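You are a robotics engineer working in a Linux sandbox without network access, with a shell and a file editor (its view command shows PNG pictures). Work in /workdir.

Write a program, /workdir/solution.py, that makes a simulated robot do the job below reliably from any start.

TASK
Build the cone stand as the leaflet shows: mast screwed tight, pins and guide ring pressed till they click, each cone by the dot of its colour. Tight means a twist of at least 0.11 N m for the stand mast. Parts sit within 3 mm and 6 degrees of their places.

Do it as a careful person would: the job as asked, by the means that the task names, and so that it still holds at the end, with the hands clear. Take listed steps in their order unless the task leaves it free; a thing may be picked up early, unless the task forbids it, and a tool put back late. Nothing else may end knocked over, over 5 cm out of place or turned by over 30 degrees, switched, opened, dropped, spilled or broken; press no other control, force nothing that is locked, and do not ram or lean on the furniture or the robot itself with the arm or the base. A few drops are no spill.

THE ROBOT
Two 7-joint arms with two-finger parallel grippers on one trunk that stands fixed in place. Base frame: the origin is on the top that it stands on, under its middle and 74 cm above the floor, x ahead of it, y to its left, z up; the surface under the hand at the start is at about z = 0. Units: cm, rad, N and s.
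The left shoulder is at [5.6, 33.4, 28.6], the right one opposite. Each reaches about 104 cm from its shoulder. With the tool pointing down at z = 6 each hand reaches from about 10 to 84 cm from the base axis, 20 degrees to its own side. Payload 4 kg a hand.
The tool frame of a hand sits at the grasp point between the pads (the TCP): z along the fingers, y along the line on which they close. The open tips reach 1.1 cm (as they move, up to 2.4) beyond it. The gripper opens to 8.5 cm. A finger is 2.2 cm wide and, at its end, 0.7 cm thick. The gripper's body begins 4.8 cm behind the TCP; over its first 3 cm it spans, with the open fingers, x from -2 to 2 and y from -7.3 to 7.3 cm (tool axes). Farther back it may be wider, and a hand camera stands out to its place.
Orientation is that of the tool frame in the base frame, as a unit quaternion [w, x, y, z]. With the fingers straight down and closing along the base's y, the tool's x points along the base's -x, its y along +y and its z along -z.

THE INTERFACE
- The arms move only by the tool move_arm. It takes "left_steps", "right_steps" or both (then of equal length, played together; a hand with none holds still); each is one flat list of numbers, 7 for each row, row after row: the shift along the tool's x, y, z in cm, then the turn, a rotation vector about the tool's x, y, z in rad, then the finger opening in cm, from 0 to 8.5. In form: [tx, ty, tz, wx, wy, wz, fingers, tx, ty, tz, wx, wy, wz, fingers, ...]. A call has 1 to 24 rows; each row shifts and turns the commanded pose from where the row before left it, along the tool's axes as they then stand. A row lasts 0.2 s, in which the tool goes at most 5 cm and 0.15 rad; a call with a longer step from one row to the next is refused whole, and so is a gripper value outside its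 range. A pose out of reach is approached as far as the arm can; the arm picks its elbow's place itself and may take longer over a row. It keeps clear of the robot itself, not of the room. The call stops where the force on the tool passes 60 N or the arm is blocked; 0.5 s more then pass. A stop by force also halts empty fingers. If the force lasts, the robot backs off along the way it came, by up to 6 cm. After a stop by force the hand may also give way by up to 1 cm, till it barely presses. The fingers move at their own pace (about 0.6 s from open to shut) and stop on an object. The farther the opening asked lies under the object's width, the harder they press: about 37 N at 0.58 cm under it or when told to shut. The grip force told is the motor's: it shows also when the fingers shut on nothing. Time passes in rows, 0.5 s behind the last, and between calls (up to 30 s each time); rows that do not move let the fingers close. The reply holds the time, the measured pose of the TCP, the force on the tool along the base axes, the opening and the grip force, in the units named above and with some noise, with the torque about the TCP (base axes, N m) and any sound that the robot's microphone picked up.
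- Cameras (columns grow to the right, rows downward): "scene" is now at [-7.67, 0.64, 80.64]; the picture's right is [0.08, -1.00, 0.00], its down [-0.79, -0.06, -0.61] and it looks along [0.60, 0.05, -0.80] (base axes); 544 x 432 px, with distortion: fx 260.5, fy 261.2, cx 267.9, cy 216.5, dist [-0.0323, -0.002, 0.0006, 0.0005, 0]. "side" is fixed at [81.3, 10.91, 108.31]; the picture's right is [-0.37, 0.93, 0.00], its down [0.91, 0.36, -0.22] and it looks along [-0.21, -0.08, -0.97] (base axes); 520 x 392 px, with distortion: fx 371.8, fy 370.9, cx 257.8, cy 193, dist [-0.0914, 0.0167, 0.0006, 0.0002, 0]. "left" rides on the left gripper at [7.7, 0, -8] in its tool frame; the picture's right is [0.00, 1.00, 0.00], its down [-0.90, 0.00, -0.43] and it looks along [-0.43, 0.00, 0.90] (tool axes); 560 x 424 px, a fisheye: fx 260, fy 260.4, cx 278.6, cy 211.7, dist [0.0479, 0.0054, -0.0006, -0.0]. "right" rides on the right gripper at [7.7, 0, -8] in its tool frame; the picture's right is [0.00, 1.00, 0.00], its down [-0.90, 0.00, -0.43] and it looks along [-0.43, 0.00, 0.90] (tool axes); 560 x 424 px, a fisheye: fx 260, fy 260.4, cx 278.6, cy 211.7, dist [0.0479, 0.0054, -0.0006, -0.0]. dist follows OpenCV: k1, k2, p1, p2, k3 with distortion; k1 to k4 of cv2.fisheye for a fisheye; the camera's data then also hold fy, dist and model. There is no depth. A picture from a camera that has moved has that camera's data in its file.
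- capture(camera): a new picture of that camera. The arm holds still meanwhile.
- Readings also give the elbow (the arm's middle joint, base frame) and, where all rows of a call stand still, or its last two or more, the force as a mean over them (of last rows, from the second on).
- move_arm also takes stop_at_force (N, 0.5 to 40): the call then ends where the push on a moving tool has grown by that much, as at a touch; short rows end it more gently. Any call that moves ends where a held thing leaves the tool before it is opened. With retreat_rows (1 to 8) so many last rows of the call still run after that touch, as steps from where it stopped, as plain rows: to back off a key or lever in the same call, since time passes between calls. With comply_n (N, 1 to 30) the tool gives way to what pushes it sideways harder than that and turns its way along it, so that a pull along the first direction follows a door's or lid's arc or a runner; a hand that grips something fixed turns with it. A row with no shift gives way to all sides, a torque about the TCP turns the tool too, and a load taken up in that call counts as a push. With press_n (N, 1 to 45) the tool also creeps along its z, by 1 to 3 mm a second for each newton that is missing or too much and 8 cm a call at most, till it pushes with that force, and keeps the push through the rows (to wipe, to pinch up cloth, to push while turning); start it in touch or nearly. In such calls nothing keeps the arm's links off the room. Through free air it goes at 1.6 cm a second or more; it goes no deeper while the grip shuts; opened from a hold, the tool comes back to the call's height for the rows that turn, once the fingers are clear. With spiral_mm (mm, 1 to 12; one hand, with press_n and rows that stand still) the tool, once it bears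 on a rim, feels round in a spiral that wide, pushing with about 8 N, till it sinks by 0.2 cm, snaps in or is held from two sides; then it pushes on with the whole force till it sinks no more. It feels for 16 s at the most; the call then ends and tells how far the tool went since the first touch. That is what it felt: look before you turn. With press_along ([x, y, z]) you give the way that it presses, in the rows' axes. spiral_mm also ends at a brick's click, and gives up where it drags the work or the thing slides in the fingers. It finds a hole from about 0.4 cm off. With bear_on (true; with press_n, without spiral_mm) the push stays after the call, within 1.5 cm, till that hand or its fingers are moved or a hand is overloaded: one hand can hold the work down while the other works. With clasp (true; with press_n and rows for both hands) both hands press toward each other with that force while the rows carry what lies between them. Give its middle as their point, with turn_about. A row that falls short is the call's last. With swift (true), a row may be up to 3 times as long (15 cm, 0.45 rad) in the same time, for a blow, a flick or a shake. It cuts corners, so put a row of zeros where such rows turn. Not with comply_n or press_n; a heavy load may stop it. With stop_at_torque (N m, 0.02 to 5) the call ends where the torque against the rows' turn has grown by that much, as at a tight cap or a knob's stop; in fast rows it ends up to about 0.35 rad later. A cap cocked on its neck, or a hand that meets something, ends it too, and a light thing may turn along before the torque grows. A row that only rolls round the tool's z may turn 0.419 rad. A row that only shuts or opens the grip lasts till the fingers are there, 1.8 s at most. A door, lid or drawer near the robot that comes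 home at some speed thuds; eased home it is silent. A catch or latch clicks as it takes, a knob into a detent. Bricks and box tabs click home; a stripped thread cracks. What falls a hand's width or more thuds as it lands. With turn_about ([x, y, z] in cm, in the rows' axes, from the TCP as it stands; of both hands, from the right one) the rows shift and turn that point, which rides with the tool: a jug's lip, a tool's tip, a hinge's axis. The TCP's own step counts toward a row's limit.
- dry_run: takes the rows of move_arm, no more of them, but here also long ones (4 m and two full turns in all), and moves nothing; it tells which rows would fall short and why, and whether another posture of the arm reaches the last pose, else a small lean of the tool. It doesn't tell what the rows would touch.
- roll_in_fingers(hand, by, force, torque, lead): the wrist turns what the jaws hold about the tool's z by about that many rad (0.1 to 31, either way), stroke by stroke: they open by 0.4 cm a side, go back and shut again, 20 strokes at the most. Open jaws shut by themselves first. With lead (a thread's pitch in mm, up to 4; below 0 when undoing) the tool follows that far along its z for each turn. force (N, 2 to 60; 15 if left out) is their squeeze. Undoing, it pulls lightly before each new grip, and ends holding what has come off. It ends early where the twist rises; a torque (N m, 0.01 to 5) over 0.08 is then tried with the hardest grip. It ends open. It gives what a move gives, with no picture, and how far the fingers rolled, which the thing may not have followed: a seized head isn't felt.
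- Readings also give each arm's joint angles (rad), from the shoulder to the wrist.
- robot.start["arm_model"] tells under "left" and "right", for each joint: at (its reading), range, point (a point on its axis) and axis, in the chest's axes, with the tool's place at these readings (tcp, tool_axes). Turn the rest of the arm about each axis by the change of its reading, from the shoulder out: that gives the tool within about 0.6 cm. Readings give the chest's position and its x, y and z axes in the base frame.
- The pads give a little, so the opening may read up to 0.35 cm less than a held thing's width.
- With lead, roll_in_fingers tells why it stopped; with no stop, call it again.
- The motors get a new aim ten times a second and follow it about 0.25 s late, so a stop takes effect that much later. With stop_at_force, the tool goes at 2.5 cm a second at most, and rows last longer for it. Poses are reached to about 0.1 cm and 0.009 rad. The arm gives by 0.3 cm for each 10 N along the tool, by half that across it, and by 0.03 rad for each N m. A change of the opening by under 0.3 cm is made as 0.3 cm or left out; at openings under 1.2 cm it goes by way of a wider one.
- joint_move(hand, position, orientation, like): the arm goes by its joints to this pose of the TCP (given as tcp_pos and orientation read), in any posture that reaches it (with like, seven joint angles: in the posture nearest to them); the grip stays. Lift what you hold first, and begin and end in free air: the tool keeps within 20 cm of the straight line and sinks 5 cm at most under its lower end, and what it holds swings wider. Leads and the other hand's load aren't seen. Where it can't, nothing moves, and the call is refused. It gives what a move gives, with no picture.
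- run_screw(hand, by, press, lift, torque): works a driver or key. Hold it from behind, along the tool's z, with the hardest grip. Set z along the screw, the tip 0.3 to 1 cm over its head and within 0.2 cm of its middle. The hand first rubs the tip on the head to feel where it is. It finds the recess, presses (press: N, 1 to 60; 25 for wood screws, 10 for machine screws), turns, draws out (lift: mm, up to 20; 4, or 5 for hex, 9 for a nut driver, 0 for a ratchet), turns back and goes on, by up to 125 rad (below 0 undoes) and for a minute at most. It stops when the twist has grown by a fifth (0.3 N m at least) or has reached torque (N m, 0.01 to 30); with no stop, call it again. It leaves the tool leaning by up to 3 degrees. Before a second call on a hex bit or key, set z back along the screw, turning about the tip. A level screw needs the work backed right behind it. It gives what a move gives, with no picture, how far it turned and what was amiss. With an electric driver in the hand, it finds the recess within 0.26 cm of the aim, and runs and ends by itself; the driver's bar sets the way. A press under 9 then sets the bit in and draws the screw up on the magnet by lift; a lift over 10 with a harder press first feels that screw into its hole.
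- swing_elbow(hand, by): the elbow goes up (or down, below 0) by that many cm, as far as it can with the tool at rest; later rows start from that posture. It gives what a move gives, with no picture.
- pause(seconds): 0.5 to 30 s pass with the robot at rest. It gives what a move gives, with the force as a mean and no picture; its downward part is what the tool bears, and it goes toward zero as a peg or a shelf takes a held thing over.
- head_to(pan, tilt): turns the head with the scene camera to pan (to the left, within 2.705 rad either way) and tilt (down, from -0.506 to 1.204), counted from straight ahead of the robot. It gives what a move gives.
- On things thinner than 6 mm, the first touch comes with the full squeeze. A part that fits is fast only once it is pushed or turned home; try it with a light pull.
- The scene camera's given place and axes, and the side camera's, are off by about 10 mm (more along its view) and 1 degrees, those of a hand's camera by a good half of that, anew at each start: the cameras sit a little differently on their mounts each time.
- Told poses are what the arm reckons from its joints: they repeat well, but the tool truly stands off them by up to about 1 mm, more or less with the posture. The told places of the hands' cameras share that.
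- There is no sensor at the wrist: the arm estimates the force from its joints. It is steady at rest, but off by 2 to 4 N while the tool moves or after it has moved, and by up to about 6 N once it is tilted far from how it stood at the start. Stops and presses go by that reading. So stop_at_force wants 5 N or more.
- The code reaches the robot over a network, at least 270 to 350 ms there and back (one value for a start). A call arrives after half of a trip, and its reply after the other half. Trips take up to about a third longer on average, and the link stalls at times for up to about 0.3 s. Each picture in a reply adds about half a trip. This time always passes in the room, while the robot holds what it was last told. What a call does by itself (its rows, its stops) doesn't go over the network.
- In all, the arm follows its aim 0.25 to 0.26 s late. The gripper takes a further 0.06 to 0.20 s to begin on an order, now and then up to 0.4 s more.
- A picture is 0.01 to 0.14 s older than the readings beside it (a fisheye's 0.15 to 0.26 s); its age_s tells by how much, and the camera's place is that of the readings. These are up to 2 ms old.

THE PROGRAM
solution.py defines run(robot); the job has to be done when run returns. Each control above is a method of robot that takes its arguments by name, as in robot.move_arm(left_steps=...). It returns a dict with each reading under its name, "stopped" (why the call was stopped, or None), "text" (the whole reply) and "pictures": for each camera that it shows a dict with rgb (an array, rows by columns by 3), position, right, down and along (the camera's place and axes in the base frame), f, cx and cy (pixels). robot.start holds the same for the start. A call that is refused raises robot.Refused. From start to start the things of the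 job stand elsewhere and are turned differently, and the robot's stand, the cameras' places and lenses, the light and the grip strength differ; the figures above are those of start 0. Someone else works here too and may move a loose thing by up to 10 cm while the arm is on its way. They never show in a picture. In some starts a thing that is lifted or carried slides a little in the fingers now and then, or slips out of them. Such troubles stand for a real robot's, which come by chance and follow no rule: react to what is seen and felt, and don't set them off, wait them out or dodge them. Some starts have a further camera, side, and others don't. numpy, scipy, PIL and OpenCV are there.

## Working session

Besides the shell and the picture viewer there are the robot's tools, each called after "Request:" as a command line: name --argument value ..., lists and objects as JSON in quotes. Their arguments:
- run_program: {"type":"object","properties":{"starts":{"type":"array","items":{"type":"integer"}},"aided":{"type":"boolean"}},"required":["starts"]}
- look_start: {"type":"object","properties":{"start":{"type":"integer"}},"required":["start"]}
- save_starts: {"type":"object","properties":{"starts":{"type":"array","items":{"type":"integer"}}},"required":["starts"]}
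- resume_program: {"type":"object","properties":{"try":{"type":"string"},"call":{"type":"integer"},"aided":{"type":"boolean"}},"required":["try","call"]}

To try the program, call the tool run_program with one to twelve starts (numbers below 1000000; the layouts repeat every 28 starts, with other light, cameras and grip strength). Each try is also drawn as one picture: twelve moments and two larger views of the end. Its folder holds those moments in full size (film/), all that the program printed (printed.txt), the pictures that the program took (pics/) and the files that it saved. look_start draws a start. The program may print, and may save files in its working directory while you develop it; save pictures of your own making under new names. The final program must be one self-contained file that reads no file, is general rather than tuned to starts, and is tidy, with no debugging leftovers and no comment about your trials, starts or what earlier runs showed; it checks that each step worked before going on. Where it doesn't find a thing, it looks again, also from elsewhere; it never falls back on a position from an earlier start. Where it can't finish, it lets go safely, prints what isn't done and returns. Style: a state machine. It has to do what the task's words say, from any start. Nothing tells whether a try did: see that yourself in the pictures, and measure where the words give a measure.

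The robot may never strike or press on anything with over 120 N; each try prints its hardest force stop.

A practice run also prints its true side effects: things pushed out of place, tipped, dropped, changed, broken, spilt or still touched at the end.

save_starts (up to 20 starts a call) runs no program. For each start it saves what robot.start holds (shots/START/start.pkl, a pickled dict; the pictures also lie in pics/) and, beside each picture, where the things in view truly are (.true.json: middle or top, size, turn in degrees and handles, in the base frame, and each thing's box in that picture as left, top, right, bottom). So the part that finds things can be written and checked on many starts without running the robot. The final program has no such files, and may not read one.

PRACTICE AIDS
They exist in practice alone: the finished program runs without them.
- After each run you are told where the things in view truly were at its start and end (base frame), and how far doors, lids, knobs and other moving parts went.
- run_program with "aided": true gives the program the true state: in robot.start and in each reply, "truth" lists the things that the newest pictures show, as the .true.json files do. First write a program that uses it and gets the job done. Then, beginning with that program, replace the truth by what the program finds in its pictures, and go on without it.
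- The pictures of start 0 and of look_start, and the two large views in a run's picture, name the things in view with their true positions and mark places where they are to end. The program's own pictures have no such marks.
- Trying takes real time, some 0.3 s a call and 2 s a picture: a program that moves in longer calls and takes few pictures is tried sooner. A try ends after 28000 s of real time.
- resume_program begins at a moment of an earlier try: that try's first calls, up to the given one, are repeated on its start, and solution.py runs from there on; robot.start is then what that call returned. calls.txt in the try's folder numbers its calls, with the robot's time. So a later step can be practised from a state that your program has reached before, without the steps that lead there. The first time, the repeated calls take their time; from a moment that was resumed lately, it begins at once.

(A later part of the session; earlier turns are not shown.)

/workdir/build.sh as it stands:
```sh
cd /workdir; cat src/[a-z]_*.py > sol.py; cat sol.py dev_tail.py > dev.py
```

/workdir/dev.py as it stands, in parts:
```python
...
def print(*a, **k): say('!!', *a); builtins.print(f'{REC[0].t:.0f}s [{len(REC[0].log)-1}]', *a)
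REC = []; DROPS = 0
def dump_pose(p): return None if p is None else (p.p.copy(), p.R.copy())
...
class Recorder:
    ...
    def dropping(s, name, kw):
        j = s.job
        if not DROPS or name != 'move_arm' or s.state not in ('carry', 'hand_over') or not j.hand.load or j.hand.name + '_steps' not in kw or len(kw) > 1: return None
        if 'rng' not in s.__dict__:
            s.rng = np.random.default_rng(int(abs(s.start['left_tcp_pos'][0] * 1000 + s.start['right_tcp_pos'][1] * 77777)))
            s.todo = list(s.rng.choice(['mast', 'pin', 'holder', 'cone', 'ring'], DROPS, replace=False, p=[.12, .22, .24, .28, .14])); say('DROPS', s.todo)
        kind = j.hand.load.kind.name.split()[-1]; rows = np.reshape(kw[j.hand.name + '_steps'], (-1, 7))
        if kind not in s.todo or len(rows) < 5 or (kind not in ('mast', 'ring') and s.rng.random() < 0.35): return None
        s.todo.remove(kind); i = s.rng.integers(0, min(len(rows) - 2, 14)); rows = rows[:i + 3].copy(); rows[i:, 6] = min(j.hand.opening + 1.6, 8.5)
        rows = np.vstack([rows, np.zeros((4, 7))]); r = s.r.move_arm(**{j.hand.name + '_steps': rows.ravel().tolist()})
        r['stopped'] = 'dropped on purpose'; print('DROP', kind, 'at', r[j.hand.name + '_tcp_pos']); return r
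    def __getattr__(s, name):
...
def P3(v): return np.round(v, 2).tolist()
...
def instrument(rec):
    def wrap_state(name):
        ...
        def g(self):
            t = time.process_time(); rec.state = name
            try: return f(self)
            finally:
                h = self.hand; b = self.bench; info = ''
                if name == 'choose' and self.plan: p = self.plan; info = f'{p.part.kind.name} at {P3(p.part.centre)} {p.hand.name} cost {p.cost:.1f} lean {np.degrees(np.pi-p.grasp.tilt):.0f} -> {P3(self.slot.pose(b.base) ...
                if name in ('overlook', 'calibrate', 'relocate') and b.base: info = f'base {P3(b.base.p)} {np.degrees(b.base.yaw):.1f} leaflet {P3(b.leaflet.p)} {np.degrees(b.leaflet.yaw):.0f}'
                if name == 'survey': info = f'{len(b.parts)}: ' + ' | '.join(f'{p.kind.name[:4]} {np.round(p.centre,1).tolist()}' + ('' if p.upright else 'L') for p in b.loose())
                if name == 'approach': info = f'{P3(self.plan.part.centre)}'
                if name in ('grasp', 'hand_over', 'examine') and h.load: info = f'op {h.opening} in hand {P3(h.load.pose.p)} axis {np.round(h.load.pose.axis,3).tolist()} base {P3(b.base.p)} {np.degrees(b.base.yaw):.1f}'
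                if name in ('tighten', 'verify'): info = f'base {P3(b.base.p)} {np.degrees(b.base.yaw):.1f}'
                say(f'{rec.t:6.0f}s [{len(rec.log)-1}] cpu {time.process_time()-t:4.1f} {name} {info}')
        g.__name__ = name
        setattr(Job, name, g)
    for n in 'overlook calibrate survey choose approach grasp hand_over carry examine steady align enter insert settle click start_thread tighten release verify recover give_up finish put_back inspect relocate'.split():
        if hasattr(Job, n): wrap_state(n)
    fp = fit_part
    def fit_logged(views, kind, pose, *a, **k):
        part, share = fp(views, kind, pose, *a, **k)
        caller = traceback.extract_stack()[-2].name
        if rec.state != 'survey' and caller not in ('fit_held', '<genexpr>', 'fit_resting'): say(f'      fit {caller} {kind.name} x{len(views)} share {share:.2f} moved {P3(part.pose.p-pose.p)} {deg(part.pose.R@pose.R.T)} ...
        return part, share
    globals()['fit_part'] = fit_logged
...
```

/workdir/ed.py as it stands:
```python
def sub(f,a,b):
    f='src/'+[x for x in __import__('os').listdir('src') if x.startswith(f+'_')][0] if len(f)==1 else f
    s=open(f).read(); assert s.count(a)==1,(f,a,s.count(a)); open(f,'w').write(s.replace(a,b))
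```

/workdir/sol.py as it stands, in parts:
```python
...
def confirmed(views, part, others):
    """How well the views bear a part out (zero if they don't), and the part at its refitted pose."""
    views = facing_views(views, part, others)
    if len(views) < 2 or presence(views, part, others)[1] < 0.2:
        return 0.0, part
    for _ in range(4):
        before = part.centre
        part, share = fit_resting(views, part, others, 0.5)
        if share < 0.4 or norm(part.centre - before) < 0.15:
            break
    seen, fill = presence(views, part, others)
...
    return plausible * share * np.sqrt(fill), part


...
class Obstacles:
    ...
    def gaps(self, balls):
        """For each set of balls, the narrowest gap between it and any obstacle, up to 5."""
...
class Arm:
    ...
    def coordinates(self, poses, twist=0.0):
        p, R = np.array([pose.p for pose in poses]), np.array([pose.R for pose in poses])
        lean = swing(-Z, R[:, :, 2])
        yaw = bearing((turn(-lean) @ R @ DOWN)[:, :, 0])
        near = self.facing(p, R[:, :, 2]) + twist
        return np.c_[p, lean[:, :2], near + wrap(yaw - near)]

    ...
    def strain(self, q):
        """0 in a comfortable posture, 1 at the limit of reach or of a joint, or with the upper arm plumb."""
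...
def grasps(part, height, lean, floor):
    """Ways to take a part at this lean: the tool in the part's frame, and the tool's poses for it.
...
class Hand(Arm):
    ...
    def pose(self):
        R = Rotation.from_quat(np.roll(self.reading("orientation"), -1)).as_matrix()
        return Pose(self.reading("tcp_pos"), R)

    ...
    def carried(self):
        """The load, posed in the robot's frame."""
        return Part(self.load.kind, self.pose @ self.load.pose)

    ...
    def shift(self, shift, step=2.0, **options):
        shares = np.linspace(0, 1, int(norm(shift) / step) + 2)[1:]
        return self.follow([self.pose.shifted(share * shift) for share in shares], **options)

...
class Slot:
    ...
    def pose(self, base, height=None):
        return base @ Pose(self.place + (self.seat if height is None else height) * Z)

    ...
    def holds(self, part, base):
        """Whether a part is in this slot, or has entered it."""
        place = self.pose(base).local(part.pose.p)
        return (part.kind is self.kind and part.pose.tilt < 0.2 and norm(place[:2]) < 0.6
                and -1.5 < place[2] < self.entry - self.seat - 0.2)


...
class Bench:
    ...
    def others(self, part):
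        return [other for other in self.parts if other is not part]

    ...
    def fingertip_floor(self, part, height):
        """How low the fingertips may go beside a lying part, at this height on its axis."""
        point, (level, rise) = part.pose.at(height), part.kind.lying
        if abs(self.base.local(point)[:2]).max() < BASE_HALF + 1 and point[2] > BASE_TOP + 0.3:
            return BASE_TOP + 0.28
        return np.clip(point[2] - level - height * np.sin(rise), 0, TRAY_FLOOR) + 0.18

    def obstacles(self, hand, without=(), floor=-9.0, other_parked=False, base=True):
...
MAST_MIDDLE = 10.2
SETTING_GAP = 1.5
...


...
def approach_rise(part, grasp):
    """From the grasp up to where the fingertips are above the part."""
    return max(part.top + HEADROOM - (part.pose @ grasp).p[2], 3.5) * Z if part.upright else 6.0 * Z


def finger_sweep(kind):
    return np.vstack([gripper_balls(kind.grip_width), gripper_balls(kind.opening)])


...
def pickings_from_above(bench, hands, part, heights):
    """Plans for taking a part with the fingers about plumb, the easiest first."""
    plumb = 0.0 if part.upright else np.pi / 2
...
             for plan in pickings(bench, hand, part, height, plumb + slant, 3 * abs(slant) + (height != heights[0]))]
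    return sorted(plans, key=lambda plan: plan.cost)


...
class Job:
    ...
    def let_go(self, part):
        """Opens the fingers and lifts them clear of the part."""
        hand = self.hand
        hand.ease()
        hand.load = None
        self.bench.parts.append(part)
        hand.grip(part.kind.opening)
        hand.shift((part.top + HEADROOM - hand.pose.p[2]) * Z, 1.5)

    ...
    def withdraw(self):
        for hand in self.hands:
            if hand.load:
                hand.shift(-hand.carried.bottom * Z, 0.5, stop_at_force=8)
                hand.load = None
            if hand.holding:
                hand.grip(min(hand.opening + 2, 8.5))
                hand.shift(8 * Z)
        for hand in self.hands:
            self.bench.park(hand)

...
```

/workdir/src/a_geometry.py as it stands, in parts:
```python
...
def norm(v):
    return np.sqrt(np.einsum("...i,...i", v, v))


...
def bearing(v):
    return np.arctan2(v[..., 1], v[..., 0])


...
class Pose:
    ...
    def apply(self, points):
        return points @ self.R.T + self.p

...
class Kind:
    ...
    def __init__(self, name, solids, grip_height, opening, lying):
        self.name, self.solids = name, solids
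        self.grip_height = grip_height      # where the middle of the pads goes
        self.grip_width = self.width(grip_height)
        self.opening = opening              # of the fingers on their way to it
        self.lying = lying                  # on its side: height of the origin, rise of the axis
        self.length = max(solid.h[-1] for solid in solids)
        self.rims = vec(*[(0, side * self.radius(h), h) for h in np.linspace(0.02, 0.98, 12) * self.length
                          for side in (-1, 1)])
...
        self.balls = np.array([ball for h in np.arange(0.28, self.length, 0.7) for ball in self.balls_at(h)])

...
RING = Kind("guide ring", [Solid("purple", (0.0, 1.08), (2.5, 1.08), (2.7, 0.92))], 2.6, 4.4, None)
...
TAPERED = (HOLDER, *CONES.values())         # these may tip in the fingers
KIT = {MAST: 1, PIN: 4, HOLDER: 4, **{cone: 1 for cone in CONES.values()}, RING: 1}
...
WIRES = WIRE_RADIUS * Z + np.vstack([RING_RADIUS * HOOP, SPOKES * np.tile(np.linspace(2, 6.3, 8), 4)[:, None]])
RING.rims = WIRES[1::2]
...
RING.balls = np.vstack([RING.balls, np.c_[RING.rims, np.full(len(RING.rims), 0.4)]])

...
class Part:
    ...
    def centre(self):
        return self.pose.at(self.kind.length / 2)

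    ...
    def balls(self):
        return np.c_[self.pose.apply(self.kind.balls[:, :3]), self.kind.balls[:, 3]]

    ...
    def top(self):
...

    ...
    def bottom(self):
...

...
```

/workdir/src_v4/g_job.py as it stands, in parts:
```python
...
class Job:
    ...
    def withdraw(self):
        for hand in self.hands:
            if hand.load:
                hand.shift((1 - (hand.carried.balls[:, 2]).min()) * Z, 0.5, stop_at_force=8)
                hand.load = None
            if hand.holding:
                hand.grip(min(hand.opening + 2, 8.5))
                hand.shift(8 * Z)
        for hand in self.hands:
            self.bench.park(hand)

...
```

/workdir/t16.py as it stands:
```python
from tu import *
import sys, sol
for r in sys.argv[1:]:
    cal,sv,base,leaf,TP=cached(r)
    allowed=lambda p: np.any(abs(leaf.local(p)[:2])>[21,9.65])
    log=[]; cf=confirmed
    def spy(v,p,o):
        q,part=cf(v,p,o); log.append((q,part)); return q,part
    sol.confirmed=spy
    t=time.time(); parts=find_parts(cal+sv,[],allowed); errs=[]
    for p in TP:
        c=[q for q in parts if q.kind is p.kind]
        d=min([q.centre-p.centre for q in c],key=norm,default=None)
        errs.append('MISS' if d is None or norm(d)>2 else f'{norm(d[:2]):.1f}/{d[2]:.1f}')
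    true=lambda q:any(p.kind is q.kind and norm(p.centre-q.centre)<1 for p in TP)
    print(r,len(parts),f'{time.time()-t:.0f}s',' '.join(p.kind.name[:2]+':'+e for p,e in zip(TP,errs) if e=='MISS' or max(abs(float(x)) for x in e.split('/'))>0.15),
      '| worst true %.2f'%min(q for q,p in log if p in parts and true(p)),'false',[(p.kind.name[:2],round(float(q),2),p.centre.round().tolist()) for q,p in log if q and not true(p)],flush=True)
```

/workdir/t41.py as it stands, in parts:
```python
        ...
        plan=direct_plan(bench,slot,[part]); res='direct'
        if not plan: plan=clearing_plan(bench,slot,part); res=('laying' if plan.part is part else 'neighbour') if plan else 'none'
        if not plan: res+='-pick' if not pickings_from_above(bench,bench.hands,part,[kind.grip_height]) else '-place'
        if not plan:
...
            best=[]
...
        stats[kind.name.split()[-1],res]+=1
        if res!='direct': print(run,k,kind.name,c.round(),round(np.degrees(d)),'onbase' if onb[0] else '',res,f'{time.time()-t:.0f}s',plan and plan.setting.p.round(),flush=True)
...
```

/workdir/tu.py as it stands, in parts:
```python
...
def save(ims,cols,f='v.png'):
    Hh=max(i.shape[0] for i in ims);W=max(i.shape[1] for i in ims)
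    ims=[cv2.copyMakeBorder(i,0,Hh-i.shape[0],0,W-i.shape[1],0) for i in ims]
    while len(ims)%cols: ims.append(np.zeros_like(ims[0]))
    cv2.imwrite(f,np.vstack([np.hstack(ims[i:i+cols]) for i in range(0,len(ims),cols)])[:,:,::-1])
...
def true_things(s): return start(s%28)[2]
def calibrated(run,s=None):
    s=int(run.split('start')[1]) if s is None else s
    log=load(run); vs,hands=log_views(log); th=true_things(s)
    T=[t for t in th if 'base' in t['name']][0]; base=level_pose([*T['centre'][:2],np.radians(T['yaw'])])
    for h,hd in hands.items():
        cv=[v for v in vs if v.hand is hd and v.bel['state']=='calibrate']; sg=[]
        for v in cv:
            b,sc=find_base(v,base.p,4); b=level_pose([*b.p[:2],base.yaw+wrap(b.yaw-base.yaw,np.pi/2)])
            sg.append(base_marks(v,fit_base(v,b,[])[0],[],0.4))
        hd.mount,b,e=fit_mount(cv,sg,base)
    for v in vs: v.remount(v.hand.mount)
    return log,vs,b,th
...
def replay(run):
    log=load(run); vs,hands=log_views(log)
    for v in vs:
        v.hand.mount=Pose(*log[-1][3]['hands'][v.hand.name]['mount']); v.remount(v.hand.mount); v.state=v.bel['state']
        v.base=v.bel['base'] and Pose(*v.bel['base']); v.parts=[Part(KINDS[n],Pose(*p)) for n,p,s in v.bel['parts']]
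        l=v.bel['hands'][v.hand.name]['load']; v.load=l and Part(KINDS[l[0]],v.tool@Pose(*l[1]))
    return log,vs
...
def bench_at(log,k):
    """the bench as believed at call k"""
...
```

```bash
cd /workdir && export OMP_NUM_THREADS=1 OPENBLAS_NUM_THREADS=1 && python - <<'E'
from ed import sub
sub('a','''        self.balls = np.array([ball for h''','''        self.skin = np.vstack([solid.skin for solid in solids])
        self.balls = np.array([ball for h''')
sub('a','''RING.balls = np''','''RING.skin = np.vstack([RING.skin, WIRES])
RING.balls = np''')
sub('a','return (self.balls[:, 2] + self.balls[:, 3]).max()','return self.pose.apply(self.kind.skin)[:, 2].max()')
sub('a','return (self.balls[:, 2] - self.balls[:, 3]).min()','return self.pose.apply(self.kind.skin)[:, 2].min()')
sub('c','-1.0 < part.bottom < 3.0','-0.7 < part.bottom < 3.5')
sub('f','max(part.top + 3.4 -','max(part.top + HEADROOM -')
sub('f','''SETTING_GAP = 1.5
''','''SETTING_GAP = 1.5
HEADROOM = 3.65                             # of the TCP over a part, for the fingertips to be clear of it
''')
sub('g','(part.top + 3.4 - hand','(part.top + HEADROOM - hand')
sub('g','''hand.shift((1 - (hand.carried.balls[:, 2]).min()) * Z''','''hand.shift(-hand.carried.bottom * Z''')
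sub('f','''    plans = [plan for hand, height, slant in itertools.product(hands, heights, (0, -0.2, 0.2, -0.4, 0.4, 0.6))
''','''    plans = [plan for hand, height, slant in itertools.product(hands, heights, np.linspace(-0.8, 0.8, 9))
''')
sub('/workdir/t41.py','''        stats[kind''','''        if not plan:
            print('   base',bench.base.p.round(),round(np.degrees(bench.base.yaw)),[(o.kind.name[:3],o.centre.round().tolist()) for o in bench.parts if o is not part and norm((o.centre-c)[:2])<14])
            best=[]
            for hand,height,lean in itertools.product(bench.hands,(kind.grip_height,.6*kind.length,.8*kind.length),np.arange(.7,2.5,.2)):
                ob=bench.obstacles(hand,[part],other_parked=True)
                for grasp,poses in grasps(part,height,lean,bench.fingertip_floor(part,height)):
                    q=hand.coordinates(poses); tb=finger_sweep(kind); balls=hand.balls(q,tb); f=balls[0,:,3]<1
                    if hand.strain(q)[0]<1: best.append((min(ob.gaps(balls[:,f])[0],ob.gaps(balls[:,~f])[0]),hand.name,height,round(lean,1),ob.gaps(balls[:,f])[0].round(1),ob.gaps(balls[:,~f])[0].round(1)))
            print('   ',[' '.join(map(str,b[1:])) for b in sorted(best,reverse=True)[:3]])
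        stats[kind''')
E
sh build.sh
(python t41.py 1 020_start100 020_start92 020_start107 > o1.txt 2>&1 & python t41.py 2 020_start102 020_start103 019_start45 > o2.txt 2>&1; wait); grep -hv "laying [0-9]\|neighbour [0-9]" o1.txt o2.txt
```

```text
   base [49. -2.  0.] 33 [('mas', [49.0, -2.0, 13.0]), ('pin', [56.0, -4.0, 5.0]), ('pin', [51.0, 5.0, 5.0])]
    ['right 7.040000000000001 2.1 -0.0 0.2', 'left 7.040000000000001 2.1 -0.0 0.2', 'right 7.040000000000001 1.1 -0.0 2.0']
020_start92 292 pin [55.  9.  0.] 303  none-pick 0s None
   base [47. -6.  0.] 45 []
    ['right 3.85 1.7 5.0 0.1', 'right 5.28 1.7 4.7 -0.4', 'right 7.040000000000001 1.7 3.4 -1.2']
020_start107 313 pin [20. 32.  0.] 218  none-pick 0s None
[(('cone', 'direct'), 10), (('cone', 'laying'), 2), (('holder', 'laying'), 6), (('holder', 'neighbour'), 6), (('pin', 'direct'), 5), (('pin', 'laying'), 5), (('pin', 'none-pick'), 2)]
   base [52.  3.  0.] 84 [('gui', [50.0, 24.0, 2.0]), ('mas', [52.0, 3.0, 13.0]), ('pin', [48.0, 8.0, 5.0])]
    ['left 3.7 1.5 0.1 1.9', 'right 3.7 2.3 0.0 1.2', 'left 3.7 2.3 0.0 1.2']
020_start102 402 holder [45. 14.  0.] 15  none-pick 1s None
   base [50. -2.  0.] 44 [('mas', [50.0, -2.0, 13.0]), ('pin', [57.0, -2.0, 5.0]), ('pin', [50.0, -9.0, 5.0]), ('pin', [50.0, 5.0, 5.0]), ('pin', [43.0, -2.0, 5.0])]
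    ['right 3.7 2.3 0.5 1.4', 'right 3.3600000000000003 2.3 0.5 1.6', 'right 2.52 2.3 0.5 0.9']
019_start45 278 holder [54. -6.  0.] 73 onbase none-place 1s None
[(('cone', 'direct'), 11), (('cone', 'laying'), 1), (('holder', 'laying'), 8), (('holder', 'neighbour'), 2), (('holder', 'none-pick'), 1), (('holder', 'none-place'), 1), (('pin', 'direct'), 10), (('pin', 'laying'), 2)]
```

```bash
cd /workdir && export OMP_NUM_THREADS=1 OPENBLAS_NUM_THREADS=1 && python - <<'E'
from ed import sub
sub('c','''    plausible = seen > 1.3 and fill > 0.45 and share > 0.55 and -0.7 < part.bottom < 3.5
''','''    plausible = seen > 1.3 and fill > 0.45 and share > 0.55 and part.bottom > -0.7
''')
sub('f','''    def update(self, views):
        """Drops the loose parts that are no longer in their places, and searches for what is missing."""
''','''    def search_slot(self, views, slot):
        """Finds a missing part that has fallen into its slot. A cone or holder may be home that way."""
        if missing(slot.kind, self.parts) and not any(slot.holds(part, self.base) for part in self.parts):
            seat = slot.pose(self.base)
            quality, part = confirmed(views, Part(slot.kind, seat), self.parts)
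            if quality and slot.holds(part, self.base):
                self.parts.append(part)
                if slot.kind in TAPERED and norm(part.pose.p - seat.p) < 0.2:
                    part.pose, part.slot = seat, slot

    def update(self, views):
        """Drops the loose parts that are no longer in their places, and searches for what is missing."""
''')
sub('c','''def find_parts(''','''def missing(kind, parts):
    return KIT[kind] - sum(part.kind is kind for part in parts)


def find_parts(''')
sub('c','''        missing, trials = KIT[kind] - sum(part.kind is kind for part in parts), []
''','''        wanted, trials = missing(kind, parts), []
''')
sub('c','missing and missing + 8','wanted and wanted + 8')
sub('c','[:missing]','[:wanted]')
sub('c','len(trials) == missing','len(trials) == wanted')
sub('g','''            bench.update(views)
''','''            if self.slot:
                bench.search_slot(views, self.slot)
            bench.update(views)
''')
sub('g','''            self.focus = None if fitted else part.centre * [1, 1, 0]
''','''            self.slot, self.focus = part.slot, None if fitted else part.centre * [1, 1, 0]
''')
E
sh build.sh; grep -n "DROP ring" -A6 runs/021_start110/dev.txt | cut -c1-200; cat > t43.py <<'E'
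from tu import *
log,vs=replay('021_start110'); k=[i for i,e in enumerate(log) if not isinstance(e[2],str) and e[2].get('stopped')=='dropped on purpose'][-1]
iv=[v for v in vs if v.k>k][:4]
print([t for t in iv[0].reply['truth']['things'] if 'ring' in t['name']] if isinstance(iv[0].reply['truth'],dict) else [t for t in iv[0].reply['truth'] if 'ring' in t['name']])
save([v.rgb for v in iv],2)
E
python t43.py
```

```text
319:!! DROP ring at [54.94, 1.94, 28.8]
320-      [614]   dropped on purpose  
321-  1232s [614] cpu  0.3 carry 
322-!! carry: the guide ring has left the fingers
323-  1232s [614] cpu  0.0 recover 
324-  1273s [638] cpu  2.3 survey 14: guid [58.9, 10.0, 2.4]
325-  1273s [638] cpu  0.2 choose 
[{'name': 'guide ring', 'centre': [56.6, 9.1, 7.1], 'size': [14.5, 14.5, 2.7], 'yaw': 85.0, 'tilt': 125, 'foot_top_z': [-2.0, 16.3]}]
```

View /workdir/v.png

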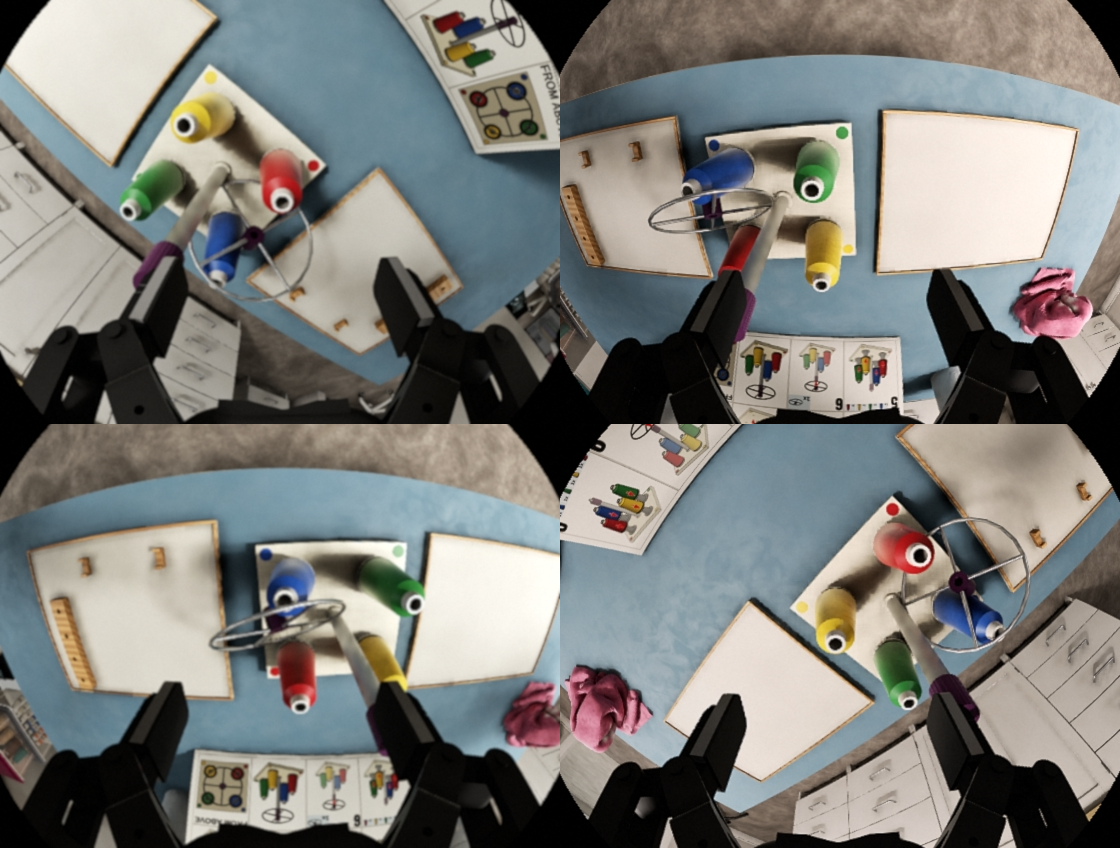

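```bash
cd /workdir && export OMP_NUM_THREADS=1 OPENBLAS_NUM_THREADS=1 && (python t16.py 28 31 36 37 40 44 > o1.txt 2>&1 & python t16.py 45 46 49 51 5 > o2.txt 2>&1; wait); cat o1.txt o2.txt | cut -c1-250; cat > t44.py <<'E'
from tu import *
# replays the searches after drops
for run in sys.argv[1:]:
    log,vs=replay(run)
    ks=[k for k in range(2,len(log)) if log[k][3]['state']=='survey' and log[k-1][3]['state'] not in('survey','calibrate')]
    ks=[k for i,k in enumerate(ks) if i==0 or len(log[k][3]['parts'])!=len(log[ks[i-1]][3]['parts']) or sum(p[2] for p in log[k][3]['parts'])!=sum(p[2] for p in log[ks[i-1]][3]['parts'])]
    for k in ks:
        bench=bench_at(log,k); n=len(bench.parts)
        if n==14: continue
        views=[v for v in vs if v.k>k and v.state=='survey'][:4]; t=time.time()
        old=list(bench.parts); bench.update(views); out=[]
        tr=views[-1].reply['truth']; tr=tr if isinstance(tr,list) else tr['things']
        for p in bench.parts:
            if p not in old:
                T=min([x for x in tr if x['name'].split()[-1]==p.kind.name.split()[-1]],key=lambda x:norm(p.centre-x['centre']))
                out.append(f"{p.kind.name} {p.centre.round(1)} err {norm(p.centre-T['centre']):.2f} tilt {np.degrees(p.pose.tilt):.0f}/{T.get('tilt',0)} dir {np.degrees(bearing(p.pose.axis)):.0f} yaw {T['yaw']} q {confirmed(views,p,bench.others(p))[0]:.2f}")
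        print(run,k,n,len(bench.parts),f'{time.time()-t:.0f}s',*out,flush=True)
E
(python t44.py 021_start105 021_start106 021_start109 021_start110 > o1.txt 2>&1 & python t44.py 021_start111 021_start112 021_start113 > o2.txt 2>&1; wait); cat o1.txt o2.txt | cut -c1-250
```

```text
28 14 10s ho:0.1/-0.2 ho:0.0/-0.2 ma:0.2/-0.1 | worst true 0.72 false []
31 14 10s pi:0.2/-0.0 gu:0.2/-0.1 | worst true 0.72 false []
36 14 9s  | worst true 0.69 false []
37 14 9s ho:0.1/-0.2 | worst true 0.67 false []
40 14 10s  | worst true 0.62 false []
44 14 8s ma:0.2/-0.0 | worst true 0.62 false []
45 14 11s ho:0.0/-0.2 ho:0.1/-0.2 | worst true 0.65 false []
46 14 11s ma:0.2/-0.0 | worst true 0.67 false []
49 14 10s  | worst true 0.77 false []
51 14 10s ho:0.2/-0.2 | worst true 0.70 false []
5 14 10s  | worst true 0.62 false []
021_start105 217 13 14 2s pin [ 63.8 -13.5   0.6] err 0.07 tilt 93/93 dir -93 yaw -6.0 q 0.87
021_start105 374 13 14 1s holder [ 60.3 -35.8   2.6] err 0.08 tilt 0/0 dir 154 yaw 13.0 q 0.72
021_start105 591 13 14 1s blue cone [ 47.4 -30.7   5.5] err 0.02 tilt 0/0 dir -76 yaw 37.0 q 0.77
021_start105 676 13 14 1s guide ring [51.2  9.1  2. ] err 0.14 tilt 0/2 dir 88 yaw -6.0 q 0.90
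021_start106 125 13 14 2s mast [60.2 14.5  1.9] err 0.25 tilt 90/88 dir 28 yaw 122.0 q 0.75
021_start106 239 13 14 2s pin [57.2 32.3  5.2] err 0.05 tilt 0/0 dir -57 yaw 2.0 q 0.80 pin [56.6 18.4  1.1] err 0.18 tilt 93/90 dir -120 yaw 151.0 q 0.86
021_start106 454 13 14 1s holder [ 58.7 -36.8   2.7] err 0.14 tilt 0/4 dir 149 yaw -10.0 q 0.68
021_start109 126 13 14 2s mast [61.9 36.2  1.5] err 0.15 tilt 90/89 dir 59 yaw 146.0 q 0.79
021_start109 242 13 14 2s pin [56.4 39.2  1.2] err 0.10 tilt 93/90 dir -115 yaw -24.0 q 0.91
021_start109 378 13 14 3s pin [46.   7.7  2.3] err 0.10 tilt 93/93 dir 169 yaw 76.0 q 0.95
021_start110 207 13 14 1s pin [48.2 42.5  5.1] err 0.15 tilt 0/0 dir -98 yaw 23.0 q 0.88
021_start110 370 13 14 1s holder [ 58.1 -34.9   2.6] err 0.09 tilt 0/0 dir 7 yaw 67.0 q 0.71
021_start110 615 13 14 3s guide ring [58.9 10.   2.4] err 5.32 tilt 0/125 dir 100 yaw 85.0 q 0.45
021_start111 210 13 14 2s pin [62.1 -5.2  0.7] err 0.10 tilt 93/93 dir -60 yaw 86.0 q 0.82
021_start111 451 13 14 1s holder [ 56.1 -40.9   2.5] err 0.09 tilt 0/0 dir 7 yaw 0.0 q 0.74
021_start111 536 13 14 1s red cone [ 48.5 -34.9   5.5] err 0.04 tilt 0/0 dir -45 yaw 82.0 q 0.81
021_start112 212 13 14 3s pin [64.3 14.6  1.1] err 0.14 tilt 101/101 dir -28 yaw 104.0 q 0.77
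021_start113 131 13 14 2s mast [57.8 19.9  1.9] err 0.34 tilt 90/88 dir 11 yaw -75.0 q 0.75
021_start113 241 13 14 2s pin [63.9 10.7  0.6] err 0.11 tilt 93/93 dir -107 yaw 160.0 q 0.90
021_start113 506 13 14 1s yellow cone [ 53.8 -33.7   5.5] err 0.03 tilt 0/0 dir -69 yaw 16.0 q 0.77
```

```bash
cd /workdir && export OMP_NUM_THREADS=1 OPENBLAS_NUM_THREADS=1 && python - <<'E'
from ed import sub
f='/workdir/dev_tail.py'
sub(f,"s.state not in ('carry', 'hand_over')","s.state not in ('carry', 'hand_over', 'align')")
sub(f,"""        if kind not in s.todo or len(rows) < 5 or (kind not in ('mast', 'ring') and s.rng.random() < 0.35): return None
        s.todo.remove(kind); i = s.rng.integers(0, min(len(rows) - 2, 14)); rows""","""        if kind not in s.todo: return None
        if s.state == 'align':
            if s.rng.random() < 0.4: return None
            rows = np.vstack([rows, np.zeros((3, 7))])
        elif len(rows) < 5 or s.rng.random() < 0.45: return None
        s.todo.remove(kind); i = s.rng.integers(0, min(len(rows) - 2, 8 if kind == 'ring' else 20)); rows""")
sub(f,"put_back inspect relocate'","put_back inspect relocate set_aside'")
sub(f,"""-> {P3(self.slot.pose(b.base).p)}'""","""-> {P3(self.slot.pose(b.base).p)}' + (f' SET {P3(p.setting.p)}' if p.setting else '')""")
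E
sh build.sh; timeout 500 python mock.py 0 8 17 2>&1 | cut -c1-200 | grep -v across; sed 's/DROPS = 0/DROPS = 4/' dev.py > solution.py
```

```text
0 14 cpu 19 t 724 calls 275 maL90:0.2 piL0:2.1 piL0:2.7 piL0:1.7 piL0:1.3 hoL21:2.8 hoR0:1.0 hoR7:1.4 hoR0:1.5 yeL36:3.8 reR7:1.1 grL0:0.9 blR0:0.6 guL7:0.6
8 14 cpu 18 t 686 calls 262 maL90:0.5 piL0:2.0 piL7:2.8 piL14:3.7 piL21:3.5 hoR0:0.7 hoL0:0.8 hoL0:1.0 hoL21:2.4 grR0:0.5 blL0:0.7 yeL21:2.2 reL0:0.5 guL0:0.1
17 14 cpu 17 t 672 calls 266 maL90:0.3 piL0:1.7 piL0:1.9 piL7:3.0 piL21:3.4 hoR0:0.7 hoL0:0.8 hoL0:0.9 hoL21:2.3 grR0:0.5 yeL7:1.7 blL0:0.6 reL0:0.5 guL0:0.0
```

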